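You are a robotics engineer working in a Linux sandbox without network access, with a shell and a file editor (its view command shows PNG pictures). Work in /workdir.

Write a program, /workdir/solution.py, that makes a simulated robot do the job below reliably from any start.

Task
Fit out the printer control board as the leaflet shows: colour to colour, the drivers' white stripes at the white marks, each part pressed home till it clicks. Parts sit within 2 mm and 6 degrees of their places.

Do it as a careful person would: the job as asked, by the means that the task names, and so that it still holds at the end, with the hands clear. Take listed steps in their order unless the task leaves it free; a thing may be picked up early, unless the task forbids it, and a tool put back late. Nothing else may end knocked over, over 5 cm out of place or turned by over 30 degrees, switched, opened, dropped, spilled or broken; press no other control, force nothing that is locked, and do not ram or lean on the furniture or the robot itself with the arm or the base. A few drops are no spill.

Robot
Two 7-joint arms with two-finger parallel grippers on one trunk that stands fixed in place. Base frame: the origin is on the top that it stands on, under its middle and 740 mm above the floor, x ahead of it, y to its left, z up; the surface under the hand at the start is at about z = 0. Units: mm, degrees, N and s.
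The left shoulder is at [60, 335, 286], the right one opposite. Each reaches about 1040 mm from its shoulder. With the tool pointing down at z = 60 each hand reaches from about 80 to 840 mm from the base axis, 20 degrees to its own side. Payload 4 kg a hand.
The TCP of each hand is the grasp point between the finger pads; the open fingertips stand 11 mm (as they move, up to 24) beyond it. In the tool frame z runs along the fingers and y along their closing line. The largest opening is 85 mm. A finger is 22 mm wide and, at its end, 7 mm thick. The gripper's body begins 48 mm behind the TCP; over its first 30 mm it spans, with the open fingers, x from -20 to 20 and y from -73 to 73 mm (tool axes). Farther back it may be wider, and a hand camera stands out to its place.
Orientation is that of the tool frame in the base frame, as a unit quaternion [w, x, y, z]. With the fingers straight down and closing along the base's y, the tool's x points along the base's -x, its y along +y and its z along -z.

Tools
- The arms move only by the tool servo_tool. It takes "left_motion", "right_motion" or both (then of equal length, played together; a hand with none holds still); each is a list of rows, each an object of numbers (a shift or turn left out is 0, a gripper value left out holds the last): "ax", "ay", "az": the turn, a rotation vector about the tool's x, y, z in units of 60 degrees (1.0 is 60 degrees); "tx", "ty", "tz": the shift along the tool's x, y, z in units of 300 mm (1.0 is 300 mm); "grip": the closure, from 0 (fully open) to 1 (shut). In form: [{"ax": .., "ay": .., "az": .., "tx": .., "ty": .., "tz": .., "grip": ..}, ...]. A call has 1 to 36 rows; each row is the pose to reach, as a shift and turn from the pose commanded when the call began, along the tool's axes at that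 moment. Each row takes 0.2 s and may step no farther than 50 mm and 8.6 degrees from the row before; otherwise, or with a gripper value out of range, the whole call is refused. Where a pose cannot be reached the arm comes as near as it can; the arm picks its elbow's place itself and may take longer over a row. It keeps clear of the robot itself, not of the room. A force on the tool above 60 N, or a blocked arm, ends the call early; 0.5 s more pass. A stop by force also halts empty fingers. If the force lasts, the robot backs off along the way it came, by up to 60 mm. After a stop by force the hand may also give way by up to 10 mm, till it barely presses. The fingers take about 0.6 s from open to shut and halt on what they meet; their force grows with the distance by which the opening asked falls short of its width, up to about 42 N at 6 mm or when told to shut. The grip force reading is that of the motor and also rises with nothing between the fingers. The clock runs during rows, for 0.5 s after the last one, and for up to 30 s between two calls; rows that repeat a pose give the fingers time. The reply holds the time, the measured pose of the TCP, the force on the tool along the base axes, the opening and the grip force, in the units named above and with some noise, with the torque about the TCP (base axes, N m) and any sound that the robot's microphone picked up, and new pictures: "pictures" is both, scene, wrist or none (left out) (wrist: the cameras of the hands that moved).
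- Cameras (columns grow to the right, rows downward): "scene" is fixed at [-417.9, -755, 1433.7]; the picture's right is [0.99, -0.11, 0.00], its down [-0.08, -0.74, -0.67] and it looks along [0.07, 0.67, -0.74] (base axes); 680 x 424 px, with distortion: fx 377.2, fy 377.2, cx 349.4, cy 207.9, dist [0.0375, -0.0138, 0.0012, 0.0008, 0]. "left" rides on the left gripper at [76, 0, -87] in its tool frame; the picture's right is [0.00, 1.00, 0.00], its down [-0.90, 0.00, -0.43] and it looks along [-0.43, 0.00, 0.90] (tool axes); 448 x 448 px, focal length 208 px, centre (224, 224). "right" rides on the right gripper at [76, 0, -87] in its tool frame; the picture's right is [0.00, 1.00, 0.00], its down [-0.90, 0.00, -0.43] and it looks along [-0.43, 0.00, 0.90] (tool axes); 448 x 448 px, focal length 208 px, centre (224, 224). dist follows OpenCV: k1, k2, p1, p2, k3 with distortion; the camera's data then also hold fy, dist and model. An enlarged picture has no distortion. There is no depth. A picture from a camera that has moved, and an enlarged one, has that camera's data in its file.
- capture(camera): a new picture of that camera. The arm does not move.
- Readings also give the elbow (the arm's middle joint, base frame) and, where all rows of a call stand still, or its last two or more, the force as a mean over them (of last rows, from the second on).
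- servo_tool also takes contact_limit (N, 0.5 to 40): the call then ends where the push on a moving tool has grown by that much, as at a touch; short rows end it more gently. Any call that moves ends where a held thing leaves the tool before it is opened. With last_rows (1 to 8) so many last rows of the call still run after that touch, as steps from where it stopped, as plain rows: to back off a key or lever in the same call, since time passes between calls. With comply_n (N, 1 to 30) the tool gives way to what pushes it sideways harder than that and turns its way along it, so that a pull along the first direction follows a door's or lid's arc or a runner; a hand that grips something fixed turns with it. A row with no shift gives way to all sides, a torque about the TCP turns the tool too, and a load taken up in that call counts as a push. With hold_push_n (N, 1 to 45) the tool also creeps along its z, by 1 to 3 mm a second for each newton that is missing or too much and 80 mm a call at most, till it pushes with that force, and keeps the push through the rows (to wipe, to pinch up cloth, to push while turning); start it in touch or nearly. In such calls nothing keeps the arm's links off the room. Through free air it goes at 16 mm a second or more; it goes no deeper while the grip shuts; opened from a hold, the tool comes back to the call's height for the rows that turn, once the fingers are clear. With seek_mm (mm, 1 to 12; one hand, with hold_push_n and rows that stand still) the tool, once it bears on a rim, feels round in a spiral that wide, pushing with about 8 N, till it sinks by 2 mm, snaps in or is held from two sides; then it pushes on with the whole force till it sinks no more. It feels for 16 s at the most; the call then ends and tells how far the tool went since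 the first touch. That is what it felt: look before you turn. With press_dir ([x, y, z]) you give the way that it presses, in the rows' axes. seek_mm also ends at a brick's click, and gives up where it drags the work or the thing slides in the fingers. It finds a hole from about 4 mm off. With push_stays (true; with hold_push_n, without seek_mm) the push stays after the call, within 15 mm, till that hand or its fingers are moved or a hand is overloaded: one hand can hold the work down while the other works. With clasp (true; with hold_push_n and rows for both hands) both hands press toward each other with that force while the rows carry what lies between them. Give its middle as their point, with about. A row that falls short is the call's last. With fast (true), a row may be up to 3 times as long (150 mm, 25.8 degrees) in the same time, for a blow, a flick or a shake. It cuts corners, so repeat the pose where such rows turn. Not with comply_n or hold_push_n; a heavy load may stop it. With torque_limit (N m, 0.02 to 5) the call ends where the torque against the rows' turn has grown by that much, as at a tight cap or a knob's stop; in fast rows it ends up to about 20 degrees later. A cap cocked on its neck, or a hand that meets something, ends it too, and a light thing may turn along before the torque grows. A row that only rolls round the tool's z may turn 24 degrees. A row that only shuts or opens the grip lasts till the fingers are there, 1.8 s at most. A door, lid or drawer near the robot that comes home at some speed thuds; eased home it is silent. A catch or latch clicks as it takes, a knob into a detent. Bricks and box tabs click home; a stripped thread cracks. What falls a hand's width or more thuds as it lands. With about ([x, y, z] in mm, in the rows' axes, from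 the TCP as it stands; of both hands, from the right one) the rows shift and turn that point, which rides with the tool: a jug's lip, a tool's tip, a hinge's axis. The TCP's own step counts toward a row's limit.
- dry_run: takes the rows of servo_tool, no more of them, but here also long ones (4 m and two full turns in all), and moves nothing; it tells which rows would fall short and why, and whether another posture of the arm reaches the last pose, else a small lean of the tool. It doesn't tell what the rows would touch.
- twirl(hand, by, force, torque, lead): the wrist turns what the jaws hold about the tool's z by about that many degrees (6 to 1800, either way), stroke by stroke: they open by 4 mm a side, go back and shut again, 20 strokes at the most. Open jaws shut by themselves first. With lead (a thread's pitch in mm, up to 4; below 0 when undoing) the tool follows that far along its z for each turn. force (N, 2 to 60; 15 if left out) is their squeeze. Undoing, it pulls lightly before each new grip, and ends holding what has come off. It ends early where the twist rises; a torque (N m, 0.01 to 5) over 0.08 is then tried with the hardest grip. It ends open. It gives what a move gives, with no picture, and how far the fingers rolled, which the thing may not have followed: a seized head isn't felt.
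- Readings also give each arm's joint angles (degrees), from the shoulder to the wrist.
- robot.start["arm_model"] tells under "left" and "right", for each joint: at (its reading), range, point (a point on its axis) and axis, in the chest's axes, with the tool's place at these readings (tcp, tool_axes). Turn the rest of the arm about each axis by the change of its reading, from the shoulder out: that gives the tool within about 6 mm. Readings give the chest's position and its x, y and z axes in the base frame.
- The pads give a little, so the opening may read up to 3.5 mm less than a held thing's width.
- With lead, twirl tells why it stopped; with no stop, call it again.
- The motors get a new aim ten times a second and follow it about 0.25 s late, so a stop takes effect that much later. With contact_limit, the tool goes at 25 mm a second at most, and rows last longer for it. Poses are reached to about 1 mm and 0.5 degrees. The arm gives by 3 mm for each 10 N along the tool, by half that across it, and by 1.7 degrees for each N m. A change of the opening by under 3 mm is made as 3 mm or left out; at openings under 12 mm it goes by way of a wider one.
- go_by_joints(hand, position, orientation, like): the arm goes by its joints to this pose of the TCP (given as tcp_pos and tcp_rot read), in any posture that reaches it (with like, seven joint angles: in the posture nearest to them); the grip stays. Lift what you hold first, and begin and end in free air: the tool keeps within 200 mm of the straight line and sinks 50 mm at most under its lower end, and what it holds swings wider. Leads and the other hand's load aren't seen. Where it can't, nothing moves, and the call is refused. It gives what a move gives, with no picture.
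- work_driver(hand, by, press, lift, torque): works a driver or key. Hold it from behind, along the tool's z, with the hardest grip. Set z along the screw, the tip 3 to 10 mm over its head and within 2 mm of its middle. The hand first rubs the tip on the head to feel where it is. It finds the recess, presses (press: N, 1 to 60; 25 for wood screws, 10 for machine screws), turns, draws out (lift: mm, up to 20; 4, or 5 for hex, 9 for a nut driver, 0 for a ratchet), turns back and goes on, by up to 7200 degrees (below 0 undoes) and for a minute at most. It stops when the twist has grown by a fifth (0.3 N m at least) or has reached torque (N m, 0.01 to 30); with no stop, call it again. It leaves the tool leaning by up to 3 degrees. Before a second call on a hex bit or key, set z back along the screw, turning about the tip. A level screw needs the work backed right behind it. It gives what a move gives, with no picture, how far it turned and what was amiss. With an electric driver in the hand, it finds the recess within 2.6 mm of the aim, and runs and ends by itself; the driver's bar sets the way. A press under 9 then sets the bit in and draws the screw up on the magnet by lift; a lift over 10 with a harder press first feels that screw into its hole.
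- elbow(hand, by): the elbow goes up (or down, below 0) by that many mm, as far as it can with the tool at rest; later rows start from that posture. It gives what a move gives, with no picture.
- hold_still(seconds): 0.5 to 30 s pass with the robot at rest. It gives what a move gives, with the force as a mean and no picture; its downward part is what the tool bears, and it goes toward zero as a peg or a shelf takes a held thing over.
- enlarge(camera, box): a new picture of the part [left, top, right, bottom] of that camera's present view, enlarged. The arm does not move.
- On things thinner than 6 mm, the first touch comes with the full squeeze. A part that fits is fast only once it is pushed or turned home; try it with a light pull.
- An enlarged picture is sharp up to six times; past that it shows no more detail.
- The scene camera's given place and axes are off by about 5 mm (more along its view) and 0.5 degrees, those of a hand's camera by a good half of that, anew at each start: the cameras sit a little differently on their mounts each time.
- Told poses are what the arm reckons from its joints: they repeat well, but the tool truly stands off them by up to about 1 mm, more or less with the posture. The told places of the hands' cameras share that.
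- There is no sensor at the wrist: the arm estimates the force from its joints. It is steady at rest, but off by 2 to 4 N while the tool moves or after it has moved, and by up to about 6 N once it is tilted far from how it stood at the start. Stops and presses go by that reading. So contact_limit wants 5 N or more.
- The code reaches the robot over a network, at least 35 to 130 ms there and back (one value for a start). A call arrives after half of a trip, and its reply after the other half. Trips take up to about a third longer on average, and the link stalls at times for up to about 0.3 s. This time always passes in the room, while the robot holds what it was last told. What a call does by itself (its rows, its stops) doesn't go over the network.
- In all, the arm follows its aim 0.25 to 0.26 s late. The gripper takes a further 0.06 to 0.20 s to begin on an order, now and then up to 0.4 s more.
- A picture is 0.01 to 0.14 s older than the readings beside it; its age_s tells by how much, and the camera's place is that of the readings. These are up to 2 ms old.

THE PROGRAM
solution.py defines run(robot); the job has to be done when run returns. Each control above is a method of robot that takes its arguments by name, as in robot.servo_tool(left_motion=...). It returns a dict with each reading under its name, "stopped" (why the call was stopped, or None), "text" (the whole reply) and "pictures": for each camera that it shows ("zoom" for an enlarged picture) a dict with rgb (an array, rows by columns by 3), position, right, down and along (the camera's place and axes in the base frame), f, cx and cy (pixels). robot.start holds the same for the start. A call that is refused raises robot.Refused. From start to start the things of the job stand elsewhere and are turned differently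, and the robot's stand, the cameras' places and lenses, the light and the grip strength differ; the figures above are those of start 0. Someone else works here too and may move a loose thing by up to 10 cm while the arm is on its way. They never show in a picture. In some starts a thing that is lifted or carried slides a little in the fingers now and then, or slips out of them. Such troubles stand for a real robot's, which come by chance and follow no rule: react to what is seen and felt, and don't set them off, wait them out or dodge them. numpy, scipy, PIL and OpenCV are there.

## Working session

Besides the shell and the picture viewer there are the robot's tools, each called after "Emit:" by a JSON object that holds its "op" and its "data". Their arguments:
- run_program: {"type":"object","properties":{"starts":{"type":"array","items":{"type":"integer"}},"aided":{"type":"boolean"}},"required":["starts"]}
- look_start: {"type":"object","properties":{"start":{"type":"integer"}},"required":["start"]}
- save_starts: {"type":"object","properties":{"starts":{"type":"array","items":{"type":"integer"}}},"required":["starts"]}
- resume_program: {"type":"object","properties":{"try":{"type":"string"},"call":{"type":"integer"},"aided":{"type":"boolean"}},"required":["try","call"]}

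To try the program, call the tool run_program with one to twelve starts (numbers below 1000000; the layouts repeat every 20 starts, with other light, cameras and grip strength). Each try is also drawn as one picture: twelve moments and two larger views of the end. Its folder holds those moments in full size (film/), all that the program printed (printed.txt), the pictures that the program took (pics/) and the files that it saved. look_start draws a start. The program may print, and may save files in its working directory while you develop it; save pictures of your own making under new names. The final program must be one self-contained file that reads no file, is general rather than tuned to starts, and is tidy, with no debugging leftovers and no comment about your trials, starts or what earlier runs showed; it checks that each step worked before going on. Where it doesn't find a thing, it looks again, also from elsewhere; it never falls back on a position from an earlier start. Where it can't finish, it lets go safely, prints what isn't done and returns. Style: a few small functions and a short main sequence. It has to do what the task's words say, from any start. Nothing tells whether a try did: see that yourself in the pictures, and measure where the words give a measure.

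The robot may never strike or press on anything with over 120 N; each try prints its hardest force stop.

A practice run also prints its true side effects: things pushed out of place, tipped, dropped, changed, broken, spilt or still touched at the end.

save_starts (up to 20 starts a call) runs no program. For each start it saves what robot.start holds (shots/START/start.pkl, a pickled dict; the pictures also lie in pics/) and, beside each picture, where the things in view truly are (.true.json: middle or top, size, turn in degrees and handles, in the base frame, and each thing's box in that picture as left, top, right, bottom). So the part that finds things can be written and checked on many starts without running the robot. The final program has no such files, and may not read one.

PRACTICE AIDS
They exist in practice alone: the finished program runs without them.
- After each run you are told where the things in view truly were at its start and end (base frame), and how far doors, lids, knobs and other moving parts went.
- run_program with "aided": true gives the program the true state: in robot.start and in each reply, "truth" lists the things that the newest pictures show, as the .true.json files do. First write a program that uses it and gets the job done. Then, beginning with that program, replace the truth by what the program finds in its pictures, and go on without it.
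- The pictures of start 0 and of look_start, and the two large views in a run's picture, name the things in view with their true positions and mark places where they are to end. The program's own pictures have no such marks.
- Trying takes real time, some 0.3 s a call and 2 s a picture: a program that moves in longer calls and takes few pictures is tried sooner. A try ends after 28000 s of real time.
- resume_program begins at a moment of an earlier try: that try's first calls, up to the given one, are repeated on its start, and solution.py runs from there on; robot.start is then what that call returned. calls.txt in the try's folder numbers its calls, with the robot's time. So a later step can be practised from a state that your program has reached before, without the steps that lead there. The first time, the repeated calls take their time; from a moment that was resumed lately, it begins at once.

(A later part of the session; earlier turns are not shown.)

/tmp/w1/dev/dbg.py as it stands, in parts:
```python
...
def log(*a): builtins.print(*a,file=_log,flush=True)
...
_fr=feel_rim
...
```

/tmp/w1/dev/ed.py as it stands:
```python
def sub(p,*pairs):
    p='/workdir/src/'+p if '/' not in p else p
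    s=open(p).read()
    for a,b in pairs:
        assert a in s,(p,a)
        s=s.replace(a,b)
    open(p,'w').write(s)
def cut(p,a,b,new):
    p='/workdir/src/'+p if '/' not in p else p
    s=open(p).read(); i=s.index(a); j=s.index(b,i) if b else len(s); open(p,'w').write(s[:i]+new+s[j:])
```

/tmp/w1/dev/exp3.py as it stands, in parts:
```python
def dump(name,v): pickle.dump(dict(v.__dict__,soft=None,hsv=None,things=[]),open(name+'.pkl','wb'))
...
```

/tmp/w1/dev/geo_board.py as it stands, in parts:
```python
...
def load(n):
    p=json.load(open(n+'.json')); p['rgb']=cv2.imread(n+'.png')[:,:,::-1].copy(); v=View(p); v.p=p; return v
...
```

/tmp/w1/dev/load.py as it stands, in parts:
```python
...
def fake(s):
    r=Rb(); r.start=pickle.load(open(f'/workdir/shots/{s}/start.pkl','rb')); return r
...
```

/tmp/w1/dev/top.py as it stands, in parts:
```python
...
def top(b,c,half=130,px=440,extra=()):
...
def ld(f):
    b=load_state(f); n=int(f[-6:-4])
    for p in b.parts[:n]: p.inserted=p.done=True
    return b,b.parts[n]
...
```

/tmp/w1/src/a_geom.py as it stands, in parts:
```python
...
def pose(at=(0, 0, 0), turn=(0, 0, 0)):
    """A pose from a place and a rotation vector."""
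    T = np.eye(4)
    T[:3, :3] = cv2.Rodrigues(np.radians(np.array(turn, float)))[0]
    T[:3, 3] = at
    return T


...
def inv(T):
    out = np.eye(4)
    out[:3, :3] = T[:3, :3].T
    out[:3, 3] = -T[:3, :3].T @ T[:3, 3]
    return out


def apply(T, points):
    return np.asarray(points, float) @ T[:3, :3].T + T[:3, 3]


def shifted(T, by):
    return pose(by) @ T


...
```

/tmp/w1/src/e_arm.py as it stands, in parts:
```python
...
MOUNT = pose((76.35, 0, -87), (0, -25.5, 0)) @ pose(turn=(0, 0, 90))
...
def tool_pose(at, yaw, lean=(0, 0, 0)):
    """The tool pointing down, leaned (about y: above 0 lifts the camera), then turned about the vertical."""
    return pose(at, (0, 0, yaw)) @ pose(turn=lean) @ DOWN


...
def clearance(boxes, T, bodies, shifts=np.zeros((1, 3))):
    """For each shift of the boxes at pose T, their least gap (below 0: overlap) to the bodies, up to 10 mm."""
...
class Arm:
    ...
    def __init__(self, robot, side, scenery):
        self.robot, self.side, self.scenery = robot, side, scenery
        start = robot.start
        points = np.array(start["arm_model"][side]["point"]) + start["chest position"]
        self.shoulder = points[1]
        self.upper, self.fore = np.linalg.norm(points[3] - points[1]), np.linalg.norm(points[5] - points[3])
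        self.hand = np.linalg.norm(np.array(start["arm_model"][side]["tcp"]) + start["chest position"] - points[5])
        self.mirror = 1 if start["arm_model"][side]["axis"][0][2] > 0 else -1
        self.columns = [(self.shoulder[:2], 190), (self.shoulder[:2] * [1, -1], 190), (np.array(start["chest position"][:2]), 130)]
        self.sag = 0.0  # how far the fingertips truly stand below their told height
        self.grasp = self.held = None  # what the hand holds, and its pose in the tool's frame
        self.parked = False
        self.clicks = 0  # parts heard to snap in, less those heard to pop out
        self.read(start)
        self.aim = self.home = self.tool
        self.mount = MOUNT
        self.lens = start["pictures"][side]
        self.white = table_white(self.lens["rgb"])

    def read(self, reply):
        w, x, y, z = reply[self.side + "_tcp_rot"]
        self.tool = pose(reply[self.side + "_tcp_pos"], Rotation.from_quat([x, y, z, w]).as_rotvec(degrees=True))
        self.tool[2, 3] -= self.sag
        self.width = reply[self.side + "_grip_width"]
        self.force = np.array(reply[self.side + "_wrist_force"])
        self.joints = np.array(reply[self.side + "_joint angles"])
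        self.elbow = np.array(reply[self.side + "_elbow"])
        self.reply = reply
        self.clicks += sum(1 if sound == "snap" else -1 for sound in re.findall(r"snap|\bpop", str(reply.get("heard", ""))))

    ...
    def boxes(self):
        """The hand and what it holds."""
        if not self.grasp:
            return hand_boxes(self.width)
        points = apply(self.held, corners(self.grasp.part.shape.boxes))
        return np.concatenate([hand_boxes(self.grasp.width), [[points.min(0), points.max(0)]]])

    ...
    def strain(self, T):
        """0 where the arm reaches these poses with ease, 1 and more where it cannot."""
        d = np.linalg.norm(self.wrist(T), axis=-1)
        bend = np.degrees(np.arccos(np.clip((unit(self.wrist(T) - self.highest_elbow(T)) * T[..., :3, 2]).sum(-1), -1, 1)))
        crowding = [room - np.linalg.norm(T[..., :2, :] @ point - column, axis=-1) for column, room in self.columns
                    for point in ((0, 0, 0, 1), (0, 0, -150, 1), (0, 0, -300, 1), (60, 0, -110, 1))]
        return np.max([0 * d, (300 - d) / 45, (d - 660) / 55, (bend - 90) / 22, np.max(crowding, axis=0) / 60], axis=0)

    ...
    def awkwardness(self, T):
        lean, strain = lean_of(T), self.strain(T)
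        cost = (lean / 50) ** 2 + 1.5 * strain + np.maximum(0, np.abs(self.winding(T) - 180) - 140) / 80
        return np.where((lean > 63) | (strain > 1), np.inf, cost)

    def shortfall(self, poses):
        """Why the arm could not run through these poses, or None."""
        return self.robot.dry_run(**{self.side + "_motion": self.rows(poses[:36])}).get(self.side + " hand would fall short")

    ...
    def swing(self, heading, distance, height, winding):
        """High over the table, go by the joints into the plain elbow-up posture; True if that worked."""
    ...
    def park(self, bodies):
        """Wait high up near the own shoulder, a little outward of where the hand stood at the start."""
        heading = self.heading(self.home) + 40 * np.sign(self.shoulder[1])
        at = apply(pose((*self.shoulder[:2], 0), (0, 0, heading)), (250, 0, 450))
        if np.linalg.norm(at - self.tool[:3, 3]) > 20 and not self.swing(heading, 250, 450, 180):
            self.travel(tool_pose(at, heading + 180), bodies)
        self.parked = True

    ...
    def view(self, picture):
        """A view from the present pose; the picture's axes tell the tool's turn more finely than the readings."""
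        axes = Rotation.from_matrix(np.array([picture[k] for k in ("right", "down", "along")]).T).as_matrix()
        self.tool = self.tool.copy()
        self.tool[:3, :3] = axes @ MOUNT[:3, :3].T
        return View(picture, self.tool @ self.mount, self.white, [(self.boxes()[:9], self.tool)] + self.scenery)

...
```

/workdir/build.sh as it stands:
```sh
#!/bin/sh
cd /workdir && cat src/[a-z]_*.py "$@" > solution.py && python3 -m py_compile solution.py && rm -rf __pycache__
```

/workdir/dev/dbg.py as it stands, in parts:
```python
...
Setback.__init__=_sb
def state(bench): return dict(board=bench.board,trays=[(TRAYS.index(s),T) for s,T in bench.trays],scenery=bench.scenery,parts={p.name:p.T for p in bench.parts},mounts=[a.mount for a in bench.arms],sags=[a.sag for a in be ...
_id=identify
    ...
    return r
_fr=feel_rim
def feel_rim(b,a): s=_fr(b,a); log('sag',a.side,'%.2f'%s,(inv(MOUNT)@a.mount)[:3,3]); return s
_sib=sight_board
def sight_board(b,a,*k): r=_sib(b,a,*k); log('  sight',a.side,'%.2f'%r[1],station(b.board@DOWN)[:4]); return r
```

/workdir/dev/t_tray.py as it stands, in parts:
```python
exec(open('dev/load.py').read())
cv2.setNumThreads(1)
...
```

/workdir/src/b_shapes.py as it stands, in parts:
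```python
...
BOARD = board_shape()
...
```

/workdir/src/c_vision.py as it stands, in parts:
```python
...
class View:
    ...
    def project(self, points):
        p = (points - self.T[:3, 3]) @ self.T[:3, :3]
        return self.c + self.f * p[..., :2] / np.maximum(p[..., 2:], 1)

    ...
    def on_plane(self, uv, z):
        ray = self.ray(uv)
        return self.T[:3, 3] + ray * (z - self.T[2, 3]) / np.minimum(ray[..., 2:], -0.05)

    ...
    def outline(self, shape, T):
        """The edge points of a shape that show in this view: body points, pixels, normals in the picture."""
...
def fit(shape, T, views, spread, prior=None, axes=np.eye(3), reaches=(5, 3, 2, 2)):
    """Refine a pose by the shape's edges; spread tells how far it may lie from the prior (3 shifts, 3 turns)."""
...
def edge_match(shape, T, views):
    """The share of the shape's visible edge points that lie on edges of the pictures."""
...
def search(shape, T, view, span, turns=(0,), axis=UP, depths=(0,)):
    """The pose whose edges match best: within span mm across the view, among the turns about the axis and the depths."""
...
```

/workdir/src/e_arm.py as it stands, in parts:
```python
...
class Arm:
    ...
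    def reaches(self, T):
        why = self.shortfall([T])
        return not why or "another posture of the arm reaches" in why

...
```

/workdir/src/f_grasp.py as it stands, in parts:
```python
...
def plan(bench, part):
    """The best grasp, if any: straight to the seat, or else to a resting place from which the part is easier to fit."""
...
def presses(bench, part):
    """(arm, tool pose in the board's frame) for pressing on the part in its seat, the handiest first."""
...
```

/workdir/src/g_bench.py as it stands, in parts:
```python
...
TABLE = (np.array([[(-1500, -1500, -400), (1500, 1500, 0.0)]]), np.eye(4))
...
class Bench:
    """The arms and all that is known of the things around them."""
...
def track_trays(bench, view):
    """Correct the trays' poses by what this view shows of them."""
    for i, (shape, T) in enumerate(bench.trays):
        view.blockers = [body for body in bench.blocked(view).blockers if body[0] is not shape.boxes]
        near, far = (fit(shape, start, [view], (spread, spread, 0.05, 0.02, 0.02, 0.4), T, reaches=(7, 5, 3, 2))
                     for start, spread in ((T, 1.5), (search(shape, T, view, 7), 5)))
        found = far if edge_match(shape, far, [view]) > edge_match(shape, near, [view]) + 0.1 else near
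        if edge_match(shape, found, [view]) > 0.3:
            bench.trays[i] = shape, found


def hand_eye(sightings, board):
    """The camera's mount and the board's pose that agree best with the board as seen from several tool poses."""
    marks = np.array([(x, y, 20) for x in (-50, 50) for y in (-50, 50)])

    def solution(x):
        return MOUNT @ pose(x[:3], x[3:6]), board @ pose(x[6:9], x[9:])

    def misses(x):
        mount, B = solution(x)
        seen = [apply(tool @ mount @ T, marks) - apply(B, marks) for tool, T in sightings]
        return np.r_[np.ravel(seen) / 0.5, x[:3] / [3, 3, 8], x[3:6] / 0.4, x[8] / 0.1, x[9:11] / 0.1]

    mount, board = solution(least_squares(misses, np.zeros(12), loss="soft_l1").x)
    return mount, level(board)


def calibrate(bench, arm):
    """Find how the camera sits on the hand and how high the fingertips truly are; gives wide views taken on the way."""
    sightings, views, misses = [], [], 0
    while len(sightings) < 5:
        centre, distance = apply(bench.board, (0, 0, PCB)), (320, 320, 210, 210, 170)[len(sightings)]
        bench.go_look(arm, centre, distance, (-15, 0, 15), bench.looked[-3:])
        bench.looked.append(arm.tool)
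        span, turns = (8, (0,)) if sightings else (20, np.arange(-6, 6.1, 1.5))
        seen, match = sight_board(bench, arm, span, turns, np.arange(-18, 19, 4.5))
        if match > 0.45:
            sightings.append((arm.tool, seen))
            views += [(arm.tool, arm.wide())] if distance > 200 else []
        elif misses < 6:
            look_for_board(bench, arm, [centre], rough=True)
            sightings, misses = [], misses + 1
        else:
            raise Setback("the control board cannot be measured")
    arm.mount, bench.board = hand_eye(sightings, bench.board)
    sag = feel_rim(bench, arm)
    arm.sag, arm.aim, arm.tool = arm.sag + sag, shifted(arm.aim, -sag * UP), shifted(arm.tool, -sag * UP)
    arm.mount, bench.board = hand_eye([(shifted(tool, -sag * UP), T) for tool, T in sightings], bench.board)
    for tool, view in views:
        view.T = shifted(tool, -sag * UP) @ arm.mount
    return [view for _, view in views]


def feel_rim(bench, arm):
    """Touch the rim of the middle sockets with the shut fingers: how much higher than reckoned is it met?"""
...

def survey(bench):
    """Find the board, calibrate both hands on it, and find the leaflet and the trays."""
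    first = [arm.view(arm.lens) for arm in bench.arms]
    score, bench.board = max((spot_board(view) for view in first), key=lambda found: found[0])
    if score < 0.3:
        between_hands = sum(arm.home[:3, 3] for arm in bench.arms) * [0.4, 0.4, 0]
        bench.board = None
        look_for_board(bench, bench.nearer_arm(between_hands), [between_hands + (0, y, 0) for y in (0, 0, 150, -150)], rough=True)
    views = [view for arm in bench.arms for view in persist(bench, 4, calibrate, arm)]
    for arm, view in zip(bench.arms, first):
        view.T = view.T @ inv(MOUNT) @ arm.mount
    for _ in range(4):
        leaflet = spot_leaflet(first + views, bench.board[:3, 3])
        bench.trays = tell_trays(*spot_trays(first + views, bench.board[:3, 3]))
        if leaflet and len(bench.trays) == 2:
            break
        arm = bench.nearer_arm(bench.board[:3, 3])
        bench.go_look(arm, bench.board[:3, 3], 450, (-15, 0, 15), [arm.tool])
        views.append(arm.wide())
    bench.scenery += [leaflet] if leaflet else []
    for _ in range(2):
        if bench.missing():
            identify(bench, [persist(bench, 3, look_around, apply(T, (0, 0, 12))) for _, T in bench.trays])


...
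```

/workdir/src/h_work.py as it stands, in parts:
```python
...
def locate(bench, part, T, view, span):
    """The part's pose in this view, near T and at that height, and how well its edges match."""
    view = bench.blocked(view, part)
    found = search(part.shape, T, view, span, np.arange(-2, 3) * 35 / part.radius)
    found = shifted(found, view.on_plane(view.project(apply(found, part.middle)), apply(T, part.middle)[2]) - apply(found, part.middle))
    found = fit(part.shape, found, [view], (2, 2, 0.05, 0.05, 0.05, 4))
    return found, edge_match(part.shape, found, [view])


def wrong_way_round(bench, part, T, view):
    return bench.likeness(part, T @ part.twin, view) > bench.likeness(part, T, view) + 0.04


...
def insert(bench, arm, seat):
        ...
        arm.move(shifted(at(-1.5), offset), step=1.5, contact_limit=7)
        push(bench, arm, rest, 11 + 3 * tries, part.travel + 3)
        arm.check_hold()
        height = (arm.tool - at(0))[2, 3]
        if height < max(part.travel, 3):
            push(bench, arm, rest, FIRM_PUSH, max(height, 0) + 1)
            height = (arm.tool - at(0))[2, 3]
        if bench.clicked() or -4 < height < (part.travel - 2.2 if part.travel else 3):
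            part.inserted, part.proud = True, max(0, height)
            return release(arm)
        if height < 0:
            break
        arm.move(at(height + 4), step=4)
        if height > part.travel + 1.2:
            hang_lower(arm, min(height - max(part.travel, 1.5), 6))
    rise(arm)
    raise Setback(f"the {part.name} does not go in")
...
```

```bash
cd /workdir; cat > /tmp/e7.py <<'E'
exec(open('/workdir/dev/ed.py').read())
cut('h_work.py','    found = search(part.shape, T, view, span, np.arange(-2','def wrong_way_round','''    far = search(part.shape, T, view, span, np.arange(-2, 3) * 35 / part.radius)
    far = shifted(far, view.on_plane(view.project(apply(far, part.middle)), apply(T, part.middle)[2]) - apply(far, part.middle))
    fits = [fit(part.shape, start, [view], (2, 2, 0.05, 0.05, 0.05, 4)) for start in (T, far)]
    return max(((found, edge_match(part.shape, found, [view])) for found in fits), key=lambda found: found[1])


''')
sub('h_work.py',('True, max(0, height)','True, max(1.5, height)'))
cut('g_bench.py','        near, far = (fit(shape, start','def hand_eye','''        if len(view.outline(shape, T)[0]) < 30:
            continue
        near, far = (fit(shape, start, [view], (spread, spread, 0.05, 0.02, 0.02, 0.4), T, reaches=(7, 5, 3, 2))
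                     for start, spread in ((T, 1.5), (search(shape, T, view, 7), 5)))
        found = far if edge_match(shape, far, [view]) > edge_match(shape, near, [view]) + 0.1 else near
        if edge_match(shape, found, [view]) > 0.3:
            bench.trays[i] = shape, found


''')
cut('g_bench.py','''    sag = feel_rim(bench, arm)''','def survey','''    for tool, view in views:
        view.T = tool @ arm.mount
    return [view for _, view in views]


''')
sub('g_bench.py',('"""Find how the camera sits on the hand and how high the fingertips truly are; gives','"""Find how the camera sits on the hand; gives'))
sub('e_arm.py',('''        self.sag = 0.0  # how far the fingertips truly stand below their told height
''',''),('''        self.tool[2, 3] -= self.sag
''',''))
sub('/workdir/dev/dbg.py',("sags=[a.sag for a in bench.arms]","sags=[0,0]"),
('''_fr=feel_rim
def feel_rim(b,a): s=_fr(b,a); log('sag',a.side,'%.2f'%s,(inv(MOUNT)@a.mount)[:3,3]); return s
''',''))
E
python3 /tmp/e7.py; grep -n "sag" src/*.py; cat > dev/t_moved.py <<'E'
exec(open('dev/top.py').read().split("if __name__")[0])
cv2.setNumThreads(1)
def show(g): return f"{g.arm.side[0]}{'F' if g.final else 'h' if abs(g.goal[2,3]-10)<.1 and g.part.kind=='fuse' else 'r'}{g.cost:.1f}"
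for a in sys.argv[1:]:
    s,dx,dy=map(int,a.split(','))
    f=[f for f in sorted(glob.glob('runs/02*/state_00.pkl')) if int(f.split('_start')[1].split('/')[0])%20==s and '022_start12' not in f and '022_start15' not in f] or ['runs/022_start15/state_00.pkl']
    b,_=ld(f[-1]); b.board=shifted(b.board,(dx,dy,0)); out=[]
    free=clearance(BOARD.boxes[:1],b.board,[(sh.boxes[:1],T) for sh,T in b.trays]+b.scenery)[0]
    for p in b.parts:
        o=[]
        if p.T is None: out.append('?'); p.inserted=p.done=True; continue
        for _ in range(4):
            g=plan(b,p); o.append(show(g) if g else 'NONE')
            if not g or g.final: break
            p.T=g.goal
        else: o.append('LOOP')
        arm,T=presses(b,p)[0]
        if arm.awkwardness(b.board@T)==np.inf: o.append('NOPRESS')
        p.T=None; p.inserted=p.done=True; out.append('>'.join(o))
    print(a,b.board[:2,3].round(),'free %.0f'%free,' '.join(out),flush=True)
E
(OMP_NUM_THREADS=1 python3 dev/t_moved.py 15,-69,23 15,-95,-10 16,-90,0 7,-80,0 3,-90,0 18,-90,0 19,-90,0 1,-90,0 2,-80,0 14,-80,0 > /tmp/mv1.txt 2>&1 &); OMP_NUM_THREADS=1 timeout 570 python3 dev/t_moved.py 13,-60,60 13,60,-60 0,-90,0 5,-90,0 8,-90,0 9,-90,0 12,-80,0 17,-90,0 > /tmp/mv2.txt 2>&1; cat /tmp/mv1.txt /tmp/mv2.txt
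```

```text
15,-69,23 [ 207. -252.] free 10 lF1.2 lF1.1 lF1.3 lF1.6 lF3.4 lF0.5 lF0.7 lF1.0 rr3.9>NONE rh11.6>rF3.4>NOPRESS rF3.1 lF6.2 rr1.5>lr0.0>lr0.0>lr0.0>LOOP>NOPRESS ?
15,-95,-10 [ 181. -285.] free 7 lF1.8 lF1.9 lF2.2 lF2.1 lF3.7 lF1.3 lF1.5 lF1.5 rr3.9>NONE>NOPRESS rh11.6>rr4.5>rh8.4>rr3.2>LOOP>NOPRESS rF3.9 rr1.8>lF4.7>NOPRESS rr1.5>lr0.0>lr0.0>lr0.0>LOOP>NOPRESS ?
16,-90,0 [ 254. -270.] free 10 lF0.8 lF0.9 lF0.8 lF1.1 lF0.3 lF0.3 lF0.3 lF0.4 rF4.4 rF5.4 rF1.3 rr3.2>lF0.2 rF2.8 rF0.8
7,-80,0 [ 203. -281.] free 10 lF1.2 lF1.8 lF2.4 lr0.1>lr0.0>lr0.0>lr0.0>LOOP>NOPRESS lF0.4 lF1.0 lF1.7 rr0.3>rr0.3>lr0.3>lr0.3>LOOP>NOPRESS rF4.8 rF3.2 lr3.8>lF0.0 lr3.7>lF0.5 rr0.0>lr0.0>lr0.0>lr0.0>LOOP>NOPRESS rF2.1
13,-60,60 [316. 304.] free 10 lF0.9 lF1.1 lF1.3 lF1.7 lF0.3 lF0.4 lF0.5 lF0.8 lF5.3 rF5.2 lF3.2 rF3.3 rF0.0 lF0.1
13,60,-60 [436. 184.] free -10 lF0.9 lF0.9 lF0.9 lF0.9 lF0.3 lF0.3 lF0.3 lF0.3 lF4.8 rF4.7 lr2.7>lF0.0 rF3.3 lF0.0 lF0.0
0,-90,0 [200. -72.] free 10 rF0.8 rF0.9 rF0.8 lF0.9 rF0.3 lF0.3 lF0.3 lF0.3 lF7.5 lF7.7 lr1.8>lF3.0 rF3.1 lF0.7 ?
5,-90,0 [201.  34.] free 10 rF1.3 rF1.0 rF1.1 rF0.9 lF0.7 lF0.3 lF0.3 rF0.9 NONE lF4.7 lF3.3 lr0.2>rF3.0 lF1.2 lF0.0
8,-90,0 [187.  32.] free 10 rF1.4 rF1.1 rF1.2 rF0.9 rF0.9 lF0.3 lF0.3 lF0.3 NONE lF7.1 lr0.5>rF3.1 lF0.3 lF0.6 rF0.0
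9,-90,0 [234.  48.] free 10 rF1.5 rF1.1 rF1.1 rF0.9 lF0.3 lF0.3 lF0.3 lF1.0 rF4.7 lh9.0>lF0.4 rF4.6 rr2.4>rF0.1 lF0.0 rF0.0
12,-80,0 [196.  15.] free 10 rF1.5 rF1.1 rF1.1 rF0.8 rF0.8 lF0.3 lF0.4 lF0.3 rF5.4 rF4.3 lr2.7>rF0.0 lr1.8>rF3.6 lF0.0 lF0.0
17,-90,0 [202.  34.] free 10 rF1.2 rF1.1 rF1.6 rF0.9 lF0.4 lF0.3 lF0.3 lF0.3 rF5.8 lF0.4 lr0.5>rF3.0 lr1.8>lF3.0 lF0.0 lF0.0
```

```bash
cd /workdir; cat /tmp/mv1.txt | tail -n +5; cat > dev/probe2.py <<'E'

import pickle
def run(robot):
    bench = Bench(robot); L,R = bench.arms; out=[]; rng=np.random.default_rng(1)
    for arm,other in ((L,R),(R,L)):
        other.park([TABLE])
        arm.swing(-70 if arm is L else 20, 480 if arm is L else 330, 260, 180)
        n=0
        while n<(500 if arm is L else 400):
            r,a=rng.uniform(70,200),np.radians(rng.uniform(-15,75))
            at=R.shoulder*[1,1,0]+[r*np.cos(a),r*np.sin(a),45]
            lean=rng.choice([0,15,30,45,55]); d=rng.uniform(0,360)
            T=pose(at,lean*np.array([np.cos(np.radians(d)),np.sin(np.radians(d)),0]))@tool_pose((0,0,0),rng.uniform(0,360))
            cols=arm.columns; arm.columns=[(c,x-130) for c,x in cols]; s=arm.strain(T); arm.columns=cols
            if s>1: continue
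            n+=1; out.append((arm.side,T,float(arm.strain(T)),arm.shortfall([T])))
    pickle.dump(out,open('probe.pkl','wb'))
E
./build.sh dev/probe2.py
```

```text
(no output)
```

Emit:
{"op": "run_program", "data": {"starts": [15], "aided": true}}

```text
start 15: the program ran to its end; ended at 73 s after 908 calls; force stops 0; side effects: none; picture: runs/024_start15/film.png
truly, at the start (base frame, mm): printer control board middle [277.0, -276.0, 25.0], turned -96.0 degrees; red stepper driver middle [226.0, -5.0, 13.0], turned -90.0 degrees; green stepper driver middle [226.0, -85.0, 13.0], turned -90.0 degrees; blue stepper driver middle [276.0, -5.0, 13.0], turned -90.0 degrees; yellow stepper driver middle [276.0, -85.0, 13.0], turned -90.0 degrees; red heat sink middle [372.0, -32.0, 14.0], turned 99.0 degrees; green heat sink middle [367.0, -122.0, 14.0], turned 92.0 degrees; blue heat sink middle [333.0, -107.0, 14.0], turned -53.0 degrees; yellow heat sink middle [339.0, -74.0, 14.0], turned -97.0 degrees; red fuse middle [221.0, -482.0, 11.0], turned -87.0 degrees; blue fuse middle [209.0, -549.0, 11.0], turned -5.0 degrees; green terminal block middle [203.0, -455.0, 15.0], turned -14.0 degrees; orange terminal block middle [257.0, -507.0, 15.0], turned -161.0 degrees; radio module middle [306.0, -536.0, 15.0], turned -130.0 degrees; fan bridge middle [368.0, -495.0, 14.0], turned -90.0 degrees; fuse parts board middle [308.0, -495.0, 8.0], turned -90.0 degrees
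truly, at the end (base frame, mm): printer control board middle [277.0, -276.0, 25.0], turned -96.0 degrees; red stepper driver middle [226.0, -5.0, 13.0], turned -90.0 degrees; green stepper driver middle [226.0, -85.0, 13.0], turned -90.0 degrees; blue stepper driver middle [276.0, -5.0, 13.0], turned -90.0 degrees; yellow stepper driver middle [276.0, -85.0, 13.0], turned -90.0 degrees; red heat sink middle [372.0, -32.0, 14.0], turned 99.0 degrees; green heat sink middle [367.0, -122.0, 14.0], turned 92.0 degrees; blue heat sink middle [333.0, -107.0, 14.0], turned -53.0 degrees; yellow heat sink middle [339.0, -74.0, 14.0], turned -97.0 degrees; green terminal block middle [203.0, -455.0, 15.0], turned -14.0 degrees; orange terminal block middle [257.0, -507.0, 15.0], turned -161.0 degrees; radio module middle [306.0, -536.0, 15.0], turned -130.0 degrees; fan bridge middle [368.0, -495.0, 14.0], turned -90.0 degrees; control board leaflet middle [603.0, -359.0, 133.0], turned -97.0 degrees; driver parts board middle [301.0, -45.0, 8.0], turned -90.0 degrees; fuse parts board middle [308.0, -495.0, 8.0], turned -90.0 degrees
```

```bash
cd /workdir; cat > /tmp/q9.py <<'E'
exec(open('dev/load.py').read())
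import collections
out=pickle.load(open('runs/024_start15/probe.pkl','rb')); b=Bench(fake(15)); S=b.arms[1].shoulder; print(S)
print(collections.Counter(re.sub(r'[-\d.]+','#',str(o[3]))[:230] for o in out).most_common(8))
for side in ('left','right'):
    rows=[]
    for s,T,st,why in out:
        if s!=side: continue
        d=[np.linalg.norm((apply(T,p)-S)[:2]) for p in ((0,0,0),(0,0,-150),(0,0,-300),(60,0,-110))]
        rows.append((*d,st,not why,not why or 'another posture of the arm reaches' in why))
    r=np.array(rows,float); print(side,len(r),'reach',r[:,6].mean())
    for lo in range(70,200,20):
        print(' tcp',lo,end=': ')
        for m in range(60,300,30):
            k=(r[:,0]>=lo)&(r[:,0]<lo+20)&(r[:,1:4].min(1)>=m)&(r[:,1:4].min(1)<m+30)
            print(f'{m}:{int(r[k,5].sum())},{int(r[k,6].sum())}/{k.sum()}'.ljust(14),end='')
        print()
E
python3 /tmp/q9.py; cat /tmp/mv1.txt | tail -n +5
```

```text
[  60.6 -335.6  285.8]
[('None', 596), ("row # (row #: the arm would meet the robot's body; short by # mm and # degrees; no clear posture reaches the last pose from here; it does with the tool turned by [#, #, #] degrees about the base axes)", 99), ('row # (row #: the arm would meet the other arm; short by # mm and # degrees; no clear posture reaches the last pose from here; it does with the tool turned by [#, #, #] degrees about the base axes)', 59), ("row # (row #: the arm would meet the robot's body; short by # mm and # degrees; no clear posture reaches the last pose from here)", 58), ('row # (row #: the arm would meet the other arm; short by # mm and # degrees; no clear posture reaches the last pose from here)', 46), ('row # (row #: joint # at its end (# is at the shoulder); short by # mm and # degrees; another posture of the arm reaches the last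 pose)', 16), ("row # (row #: the arm would meet the robot's body; short by # mm and # degrees; another posture of the arm reaches the last pose)", 15), ('row # (row #: joint # at its end (# is at the shoulder); short by # mm and # degrees; no clear posture reaches the last pose from here; it does with the tool turned by [#, #, #] degrees about the base axes)', 8)]
left 500 reach 0.56
 tcp 70: 60:0,0/24     90:0,1/16     120:0,0/5     150:0,0/3     180:0,0/2     210:0,0/0     240:0,0/0     270:0,0/0     
 tcp 90: 60:0,0/12     90:3,4/23     120:5,5/10    150:3,4/8     180:1,1/3     210:1,1/1     240:0,0/0     270:0,0/0     
 tcp 110: 60:0,0/14     90:10,10/16   120:10,10/18  150:13,13/13  180:4,4/4     210:7,7/7     240:0,0/0     270:0,0/0     
 tcp 130: 60:0,0/8      90:8,10/17    120:18,20/22  150:10,10/11  180:10,10/10  210:5,5/6     240:1,1/1     270:0,0/0     
 tcp 150: 60:0,0/4      90:4,4/4      120:10,10/10  150:10,10/10  180:5,5/6     210:13,13/13  240:1,1/1     270:1,1/1     
 tcp 170: 60:0,0/4      90:6,7/7      120:9,9/9     150:17,18/18  180:18,18/19  210:9,9/9     240:6,6/6     270:2,2/2     
 tcp 190: 60:0,0/4      90:2,2/3      120:9,10/10   150:6,6/6     180:17,18/18  210:8,8/8     240:6,6/6     270:1,1/1     
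right 400 reach 0.87
 tcp 70: 60:0,0/0      90:0,1/2      120:4,5/13    150:4,4/15    180:3,3/7     210:0,0/0     240:0,0/0     270:0,0/0     
 tcp 90: 60:0,0/1      90:3,4/4      120:5,5/13    150:7,8/15    180:6,6/11    210:5,5/5     240:0,0/0     270:0,0/0     
 tcp 110: 60:0,0/1      90:3,4/5      120:7,7/8     150:12,14/15  180:17,17/17  210:9,9/9     240:0,0/0     270:0,0/0     
 tcp 130: 60:0,0/0      90:1,3/4      120:3,4/4     150:8,8/8     180:24,25/25  210:22,22/22  240:10,10/10  270:0,0/0     
 tcp 150: 60:0,0/0      90:0,0/0      120:8,11/11   150:12,16/16  180:9,10/10   210:21,21/22  240:19,19/19  270:4,4/4     
 tcp 170: 60:0,0/0      90:0,0/0      120:1,2/2     150:9,10/10   180:8,8/8     210:21,21/21  240:13,13/14  270:11,11/11  
 tcp 190: 60:0,0/0      90:0,0/0      120:1,1/1     150:3,3/3     180:4,4/4     210:10,10/10  240:9,9/9     270:7,7/7     
3,-90,0 [ 174. -210.] free 10 lF1.3 lF1.1 lF1.6 lF2.1 lF0.5 lF0.6 lF1.0 lF1.4 NONE rr1.3>rh9.2>rF3.4 rr4.1>rF2.6 rr1.0>lF3.5 rr0.0>lr0.0>lr0.0>lr0.0>LOOP>NOPRESS rF1.2
```

```bash
cd /workdir; ls; ls src dev; wc -l src/*; ps aux | grep python | head; cat /tmp/mv1.txt | tail -20
```

```text
build.sh
dev
pics
runs
shots
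solution.py
src
start0
dev:
case.py
crop.py
dbg.py
dbg2.py
dbg3.py
ed.py
edge0.py
exp1.py
exp2.py
exp3.py
exp4.py
exp5.py
exp6.py
geo_board.py
geo_parts.py
lib0.py
load.py
m.png
m2.png
m3.png
m_a0.png
m_a1.png
m_b0.png
m_b1.png
mkcase.py
mm.py
mont.py
o0.png
o1.png
o2.png
o3.png
o_drv0.png
o_drv1.png
o_drv2.png
o_drv3.png
o_fan0.png
o_fan1.png
o_fan10.png
o_fan11.png
o_fan12.png
o_fan13.png
o_fan14.png
o_fan2.png
o_fan3.png
o_fan4.png
o_fan5.png
o_fan6.png
o_fan7.png
o_fan8.png
o_fan9.png
o_fuse0.png
o_fuse1.png
o_fuse2.png
o_gtb0.png
o_gtb1.png
o_gtb2.png
o_hs0.png
o_hs1.png
o_hs2.png
o_hs3.png
o_hs4.png
o_otb0.png
o_otb1.png
o_otb2.png
o_otb3.png
o_radio0.png
o_radio1.png
o_radio2.png
o_radio3.png
o_radio4.png
pm.py
probe2.py
pushes.py
rect.py
sum.py
t1.py
t_blk.py
t_blk2.py
t_fan.py
t_find.py
t_forget.py
t_grasp.py
t_held.py
t_hold.py
t_leaf.py
t_leaf2.py
t_look.py
t_marg.py
t_mask.py
t_moved.py
t_plan.py
t_rec.py
t_room.py
t_scene.py
t_slide.py
t_slide2.py
t_slide3.py
t_spot.py
t_tray.py
top.py
tr.py

src:
a_geom.py
b_shapes.py
c_vision.py
d_find.py
e_arm.py
f_grasp.py
g_bench.py
h_work.py
   53 src/a_geom.py
  223 src/b_shapes.py
  216 src/c_vision.py
  182 src/d_find.py
  279 src/e_arm.py
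  186 src/f_grasp.py
  298 src/g_bench.py
  362 src/h_work.py
 1799 total
agent    10741  0.0  0.0   4320  2668 ?        S    20:40   0:00 grep python
15,-69,23 [ 207. -252.] free 10 lF1.2 lF1.1 lF1.3 lF1.6 lF3.4 lF0.5 lF0.7 lF1.0 rr3.9>NONE rh11.6>rF3.4>NOPRESS rF3.1 lF6.2 rr1.5>lr0.0>lr0.0>lr0.0>LOOP>NOPRESS ?
15,-95,-10 [ 181. -285.] free 7 lF1.8 lF1.9 lF2.2 lF2.1 lF3.7 lF1.3 lF1.5 lF1.5 rr3.9>NONE>NOPRESS rh11.6>rr4.5>rh8.4>rr3.2>LOOP>NOPRESS rF3.9 rr1.8>lF4.7>NOPRESS rr1.5>lr0.0>lr0.0>lr0.0>LOOP>NOPRESS ?
16,-90,0 [ 254. -270.] free 10 lF0.8 lF0.9 lF0.8 lF1.1 lF0.3 lF0.3 lF0.3 lF0.4 rF4.4 rF5.4 rF1.3 rr3.2>lF0.2 rF2.8 rF0.8
7,-80,0 [ 203. -281.] free 10 lF1.2 lF1.8 lF2.4 lr0.1>lr0.0>lr0.0>lr0.0>LOOP>NOPRESS lF0.4 lF1.0 lF1.7 rr0.3>rr0.3>lr0.3>lr0.3>LOOP>NOPRESS rF4.8 rF3.2 lr3.8>lF0.0 lr3.7>lF0.5 rr0.0>lr0.0>lr0.0>lr0.0>LOOP>NOPRESS rF2.1
3,-90,0 [ 174. -210.] free 10 lF1.3 lF1.1 lF1.6 lF2.1 lF0.5 lF0.6 lF1.0 lF1.4 NONE rr1.3>rh9.2>rF3.4 rr4.1>rF2.6 rr1.0>lF3.5 rr0.0>lr0.0>lr0.0>lr0.0>LOOP>NOPRESS rF1.2
18,-90,0 [ 188. -215.] free 10 lF1.1 lF1.1 lF1.3 lF1.8 lF0.5 lF0.5 lF0.9 lF1.1 rF6.2 rr3.0>lh9.0>rF3.1 rr4.9>lF0.0 lF2.9 rr0.1>lr0.0>lr0.0>lr0.0>LOOP>NOPRESS rF1.5
19,-90,0 [ 186. -168.] free 10 lF0.9 lF0.9 lF1.1 lF1.2 lF0.3 lF0.3 lF0.5 lF1.1 rF5.2 rh9.1>lF2.3 rF3.6 rF3.5 lF2.2 rF0.3
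```

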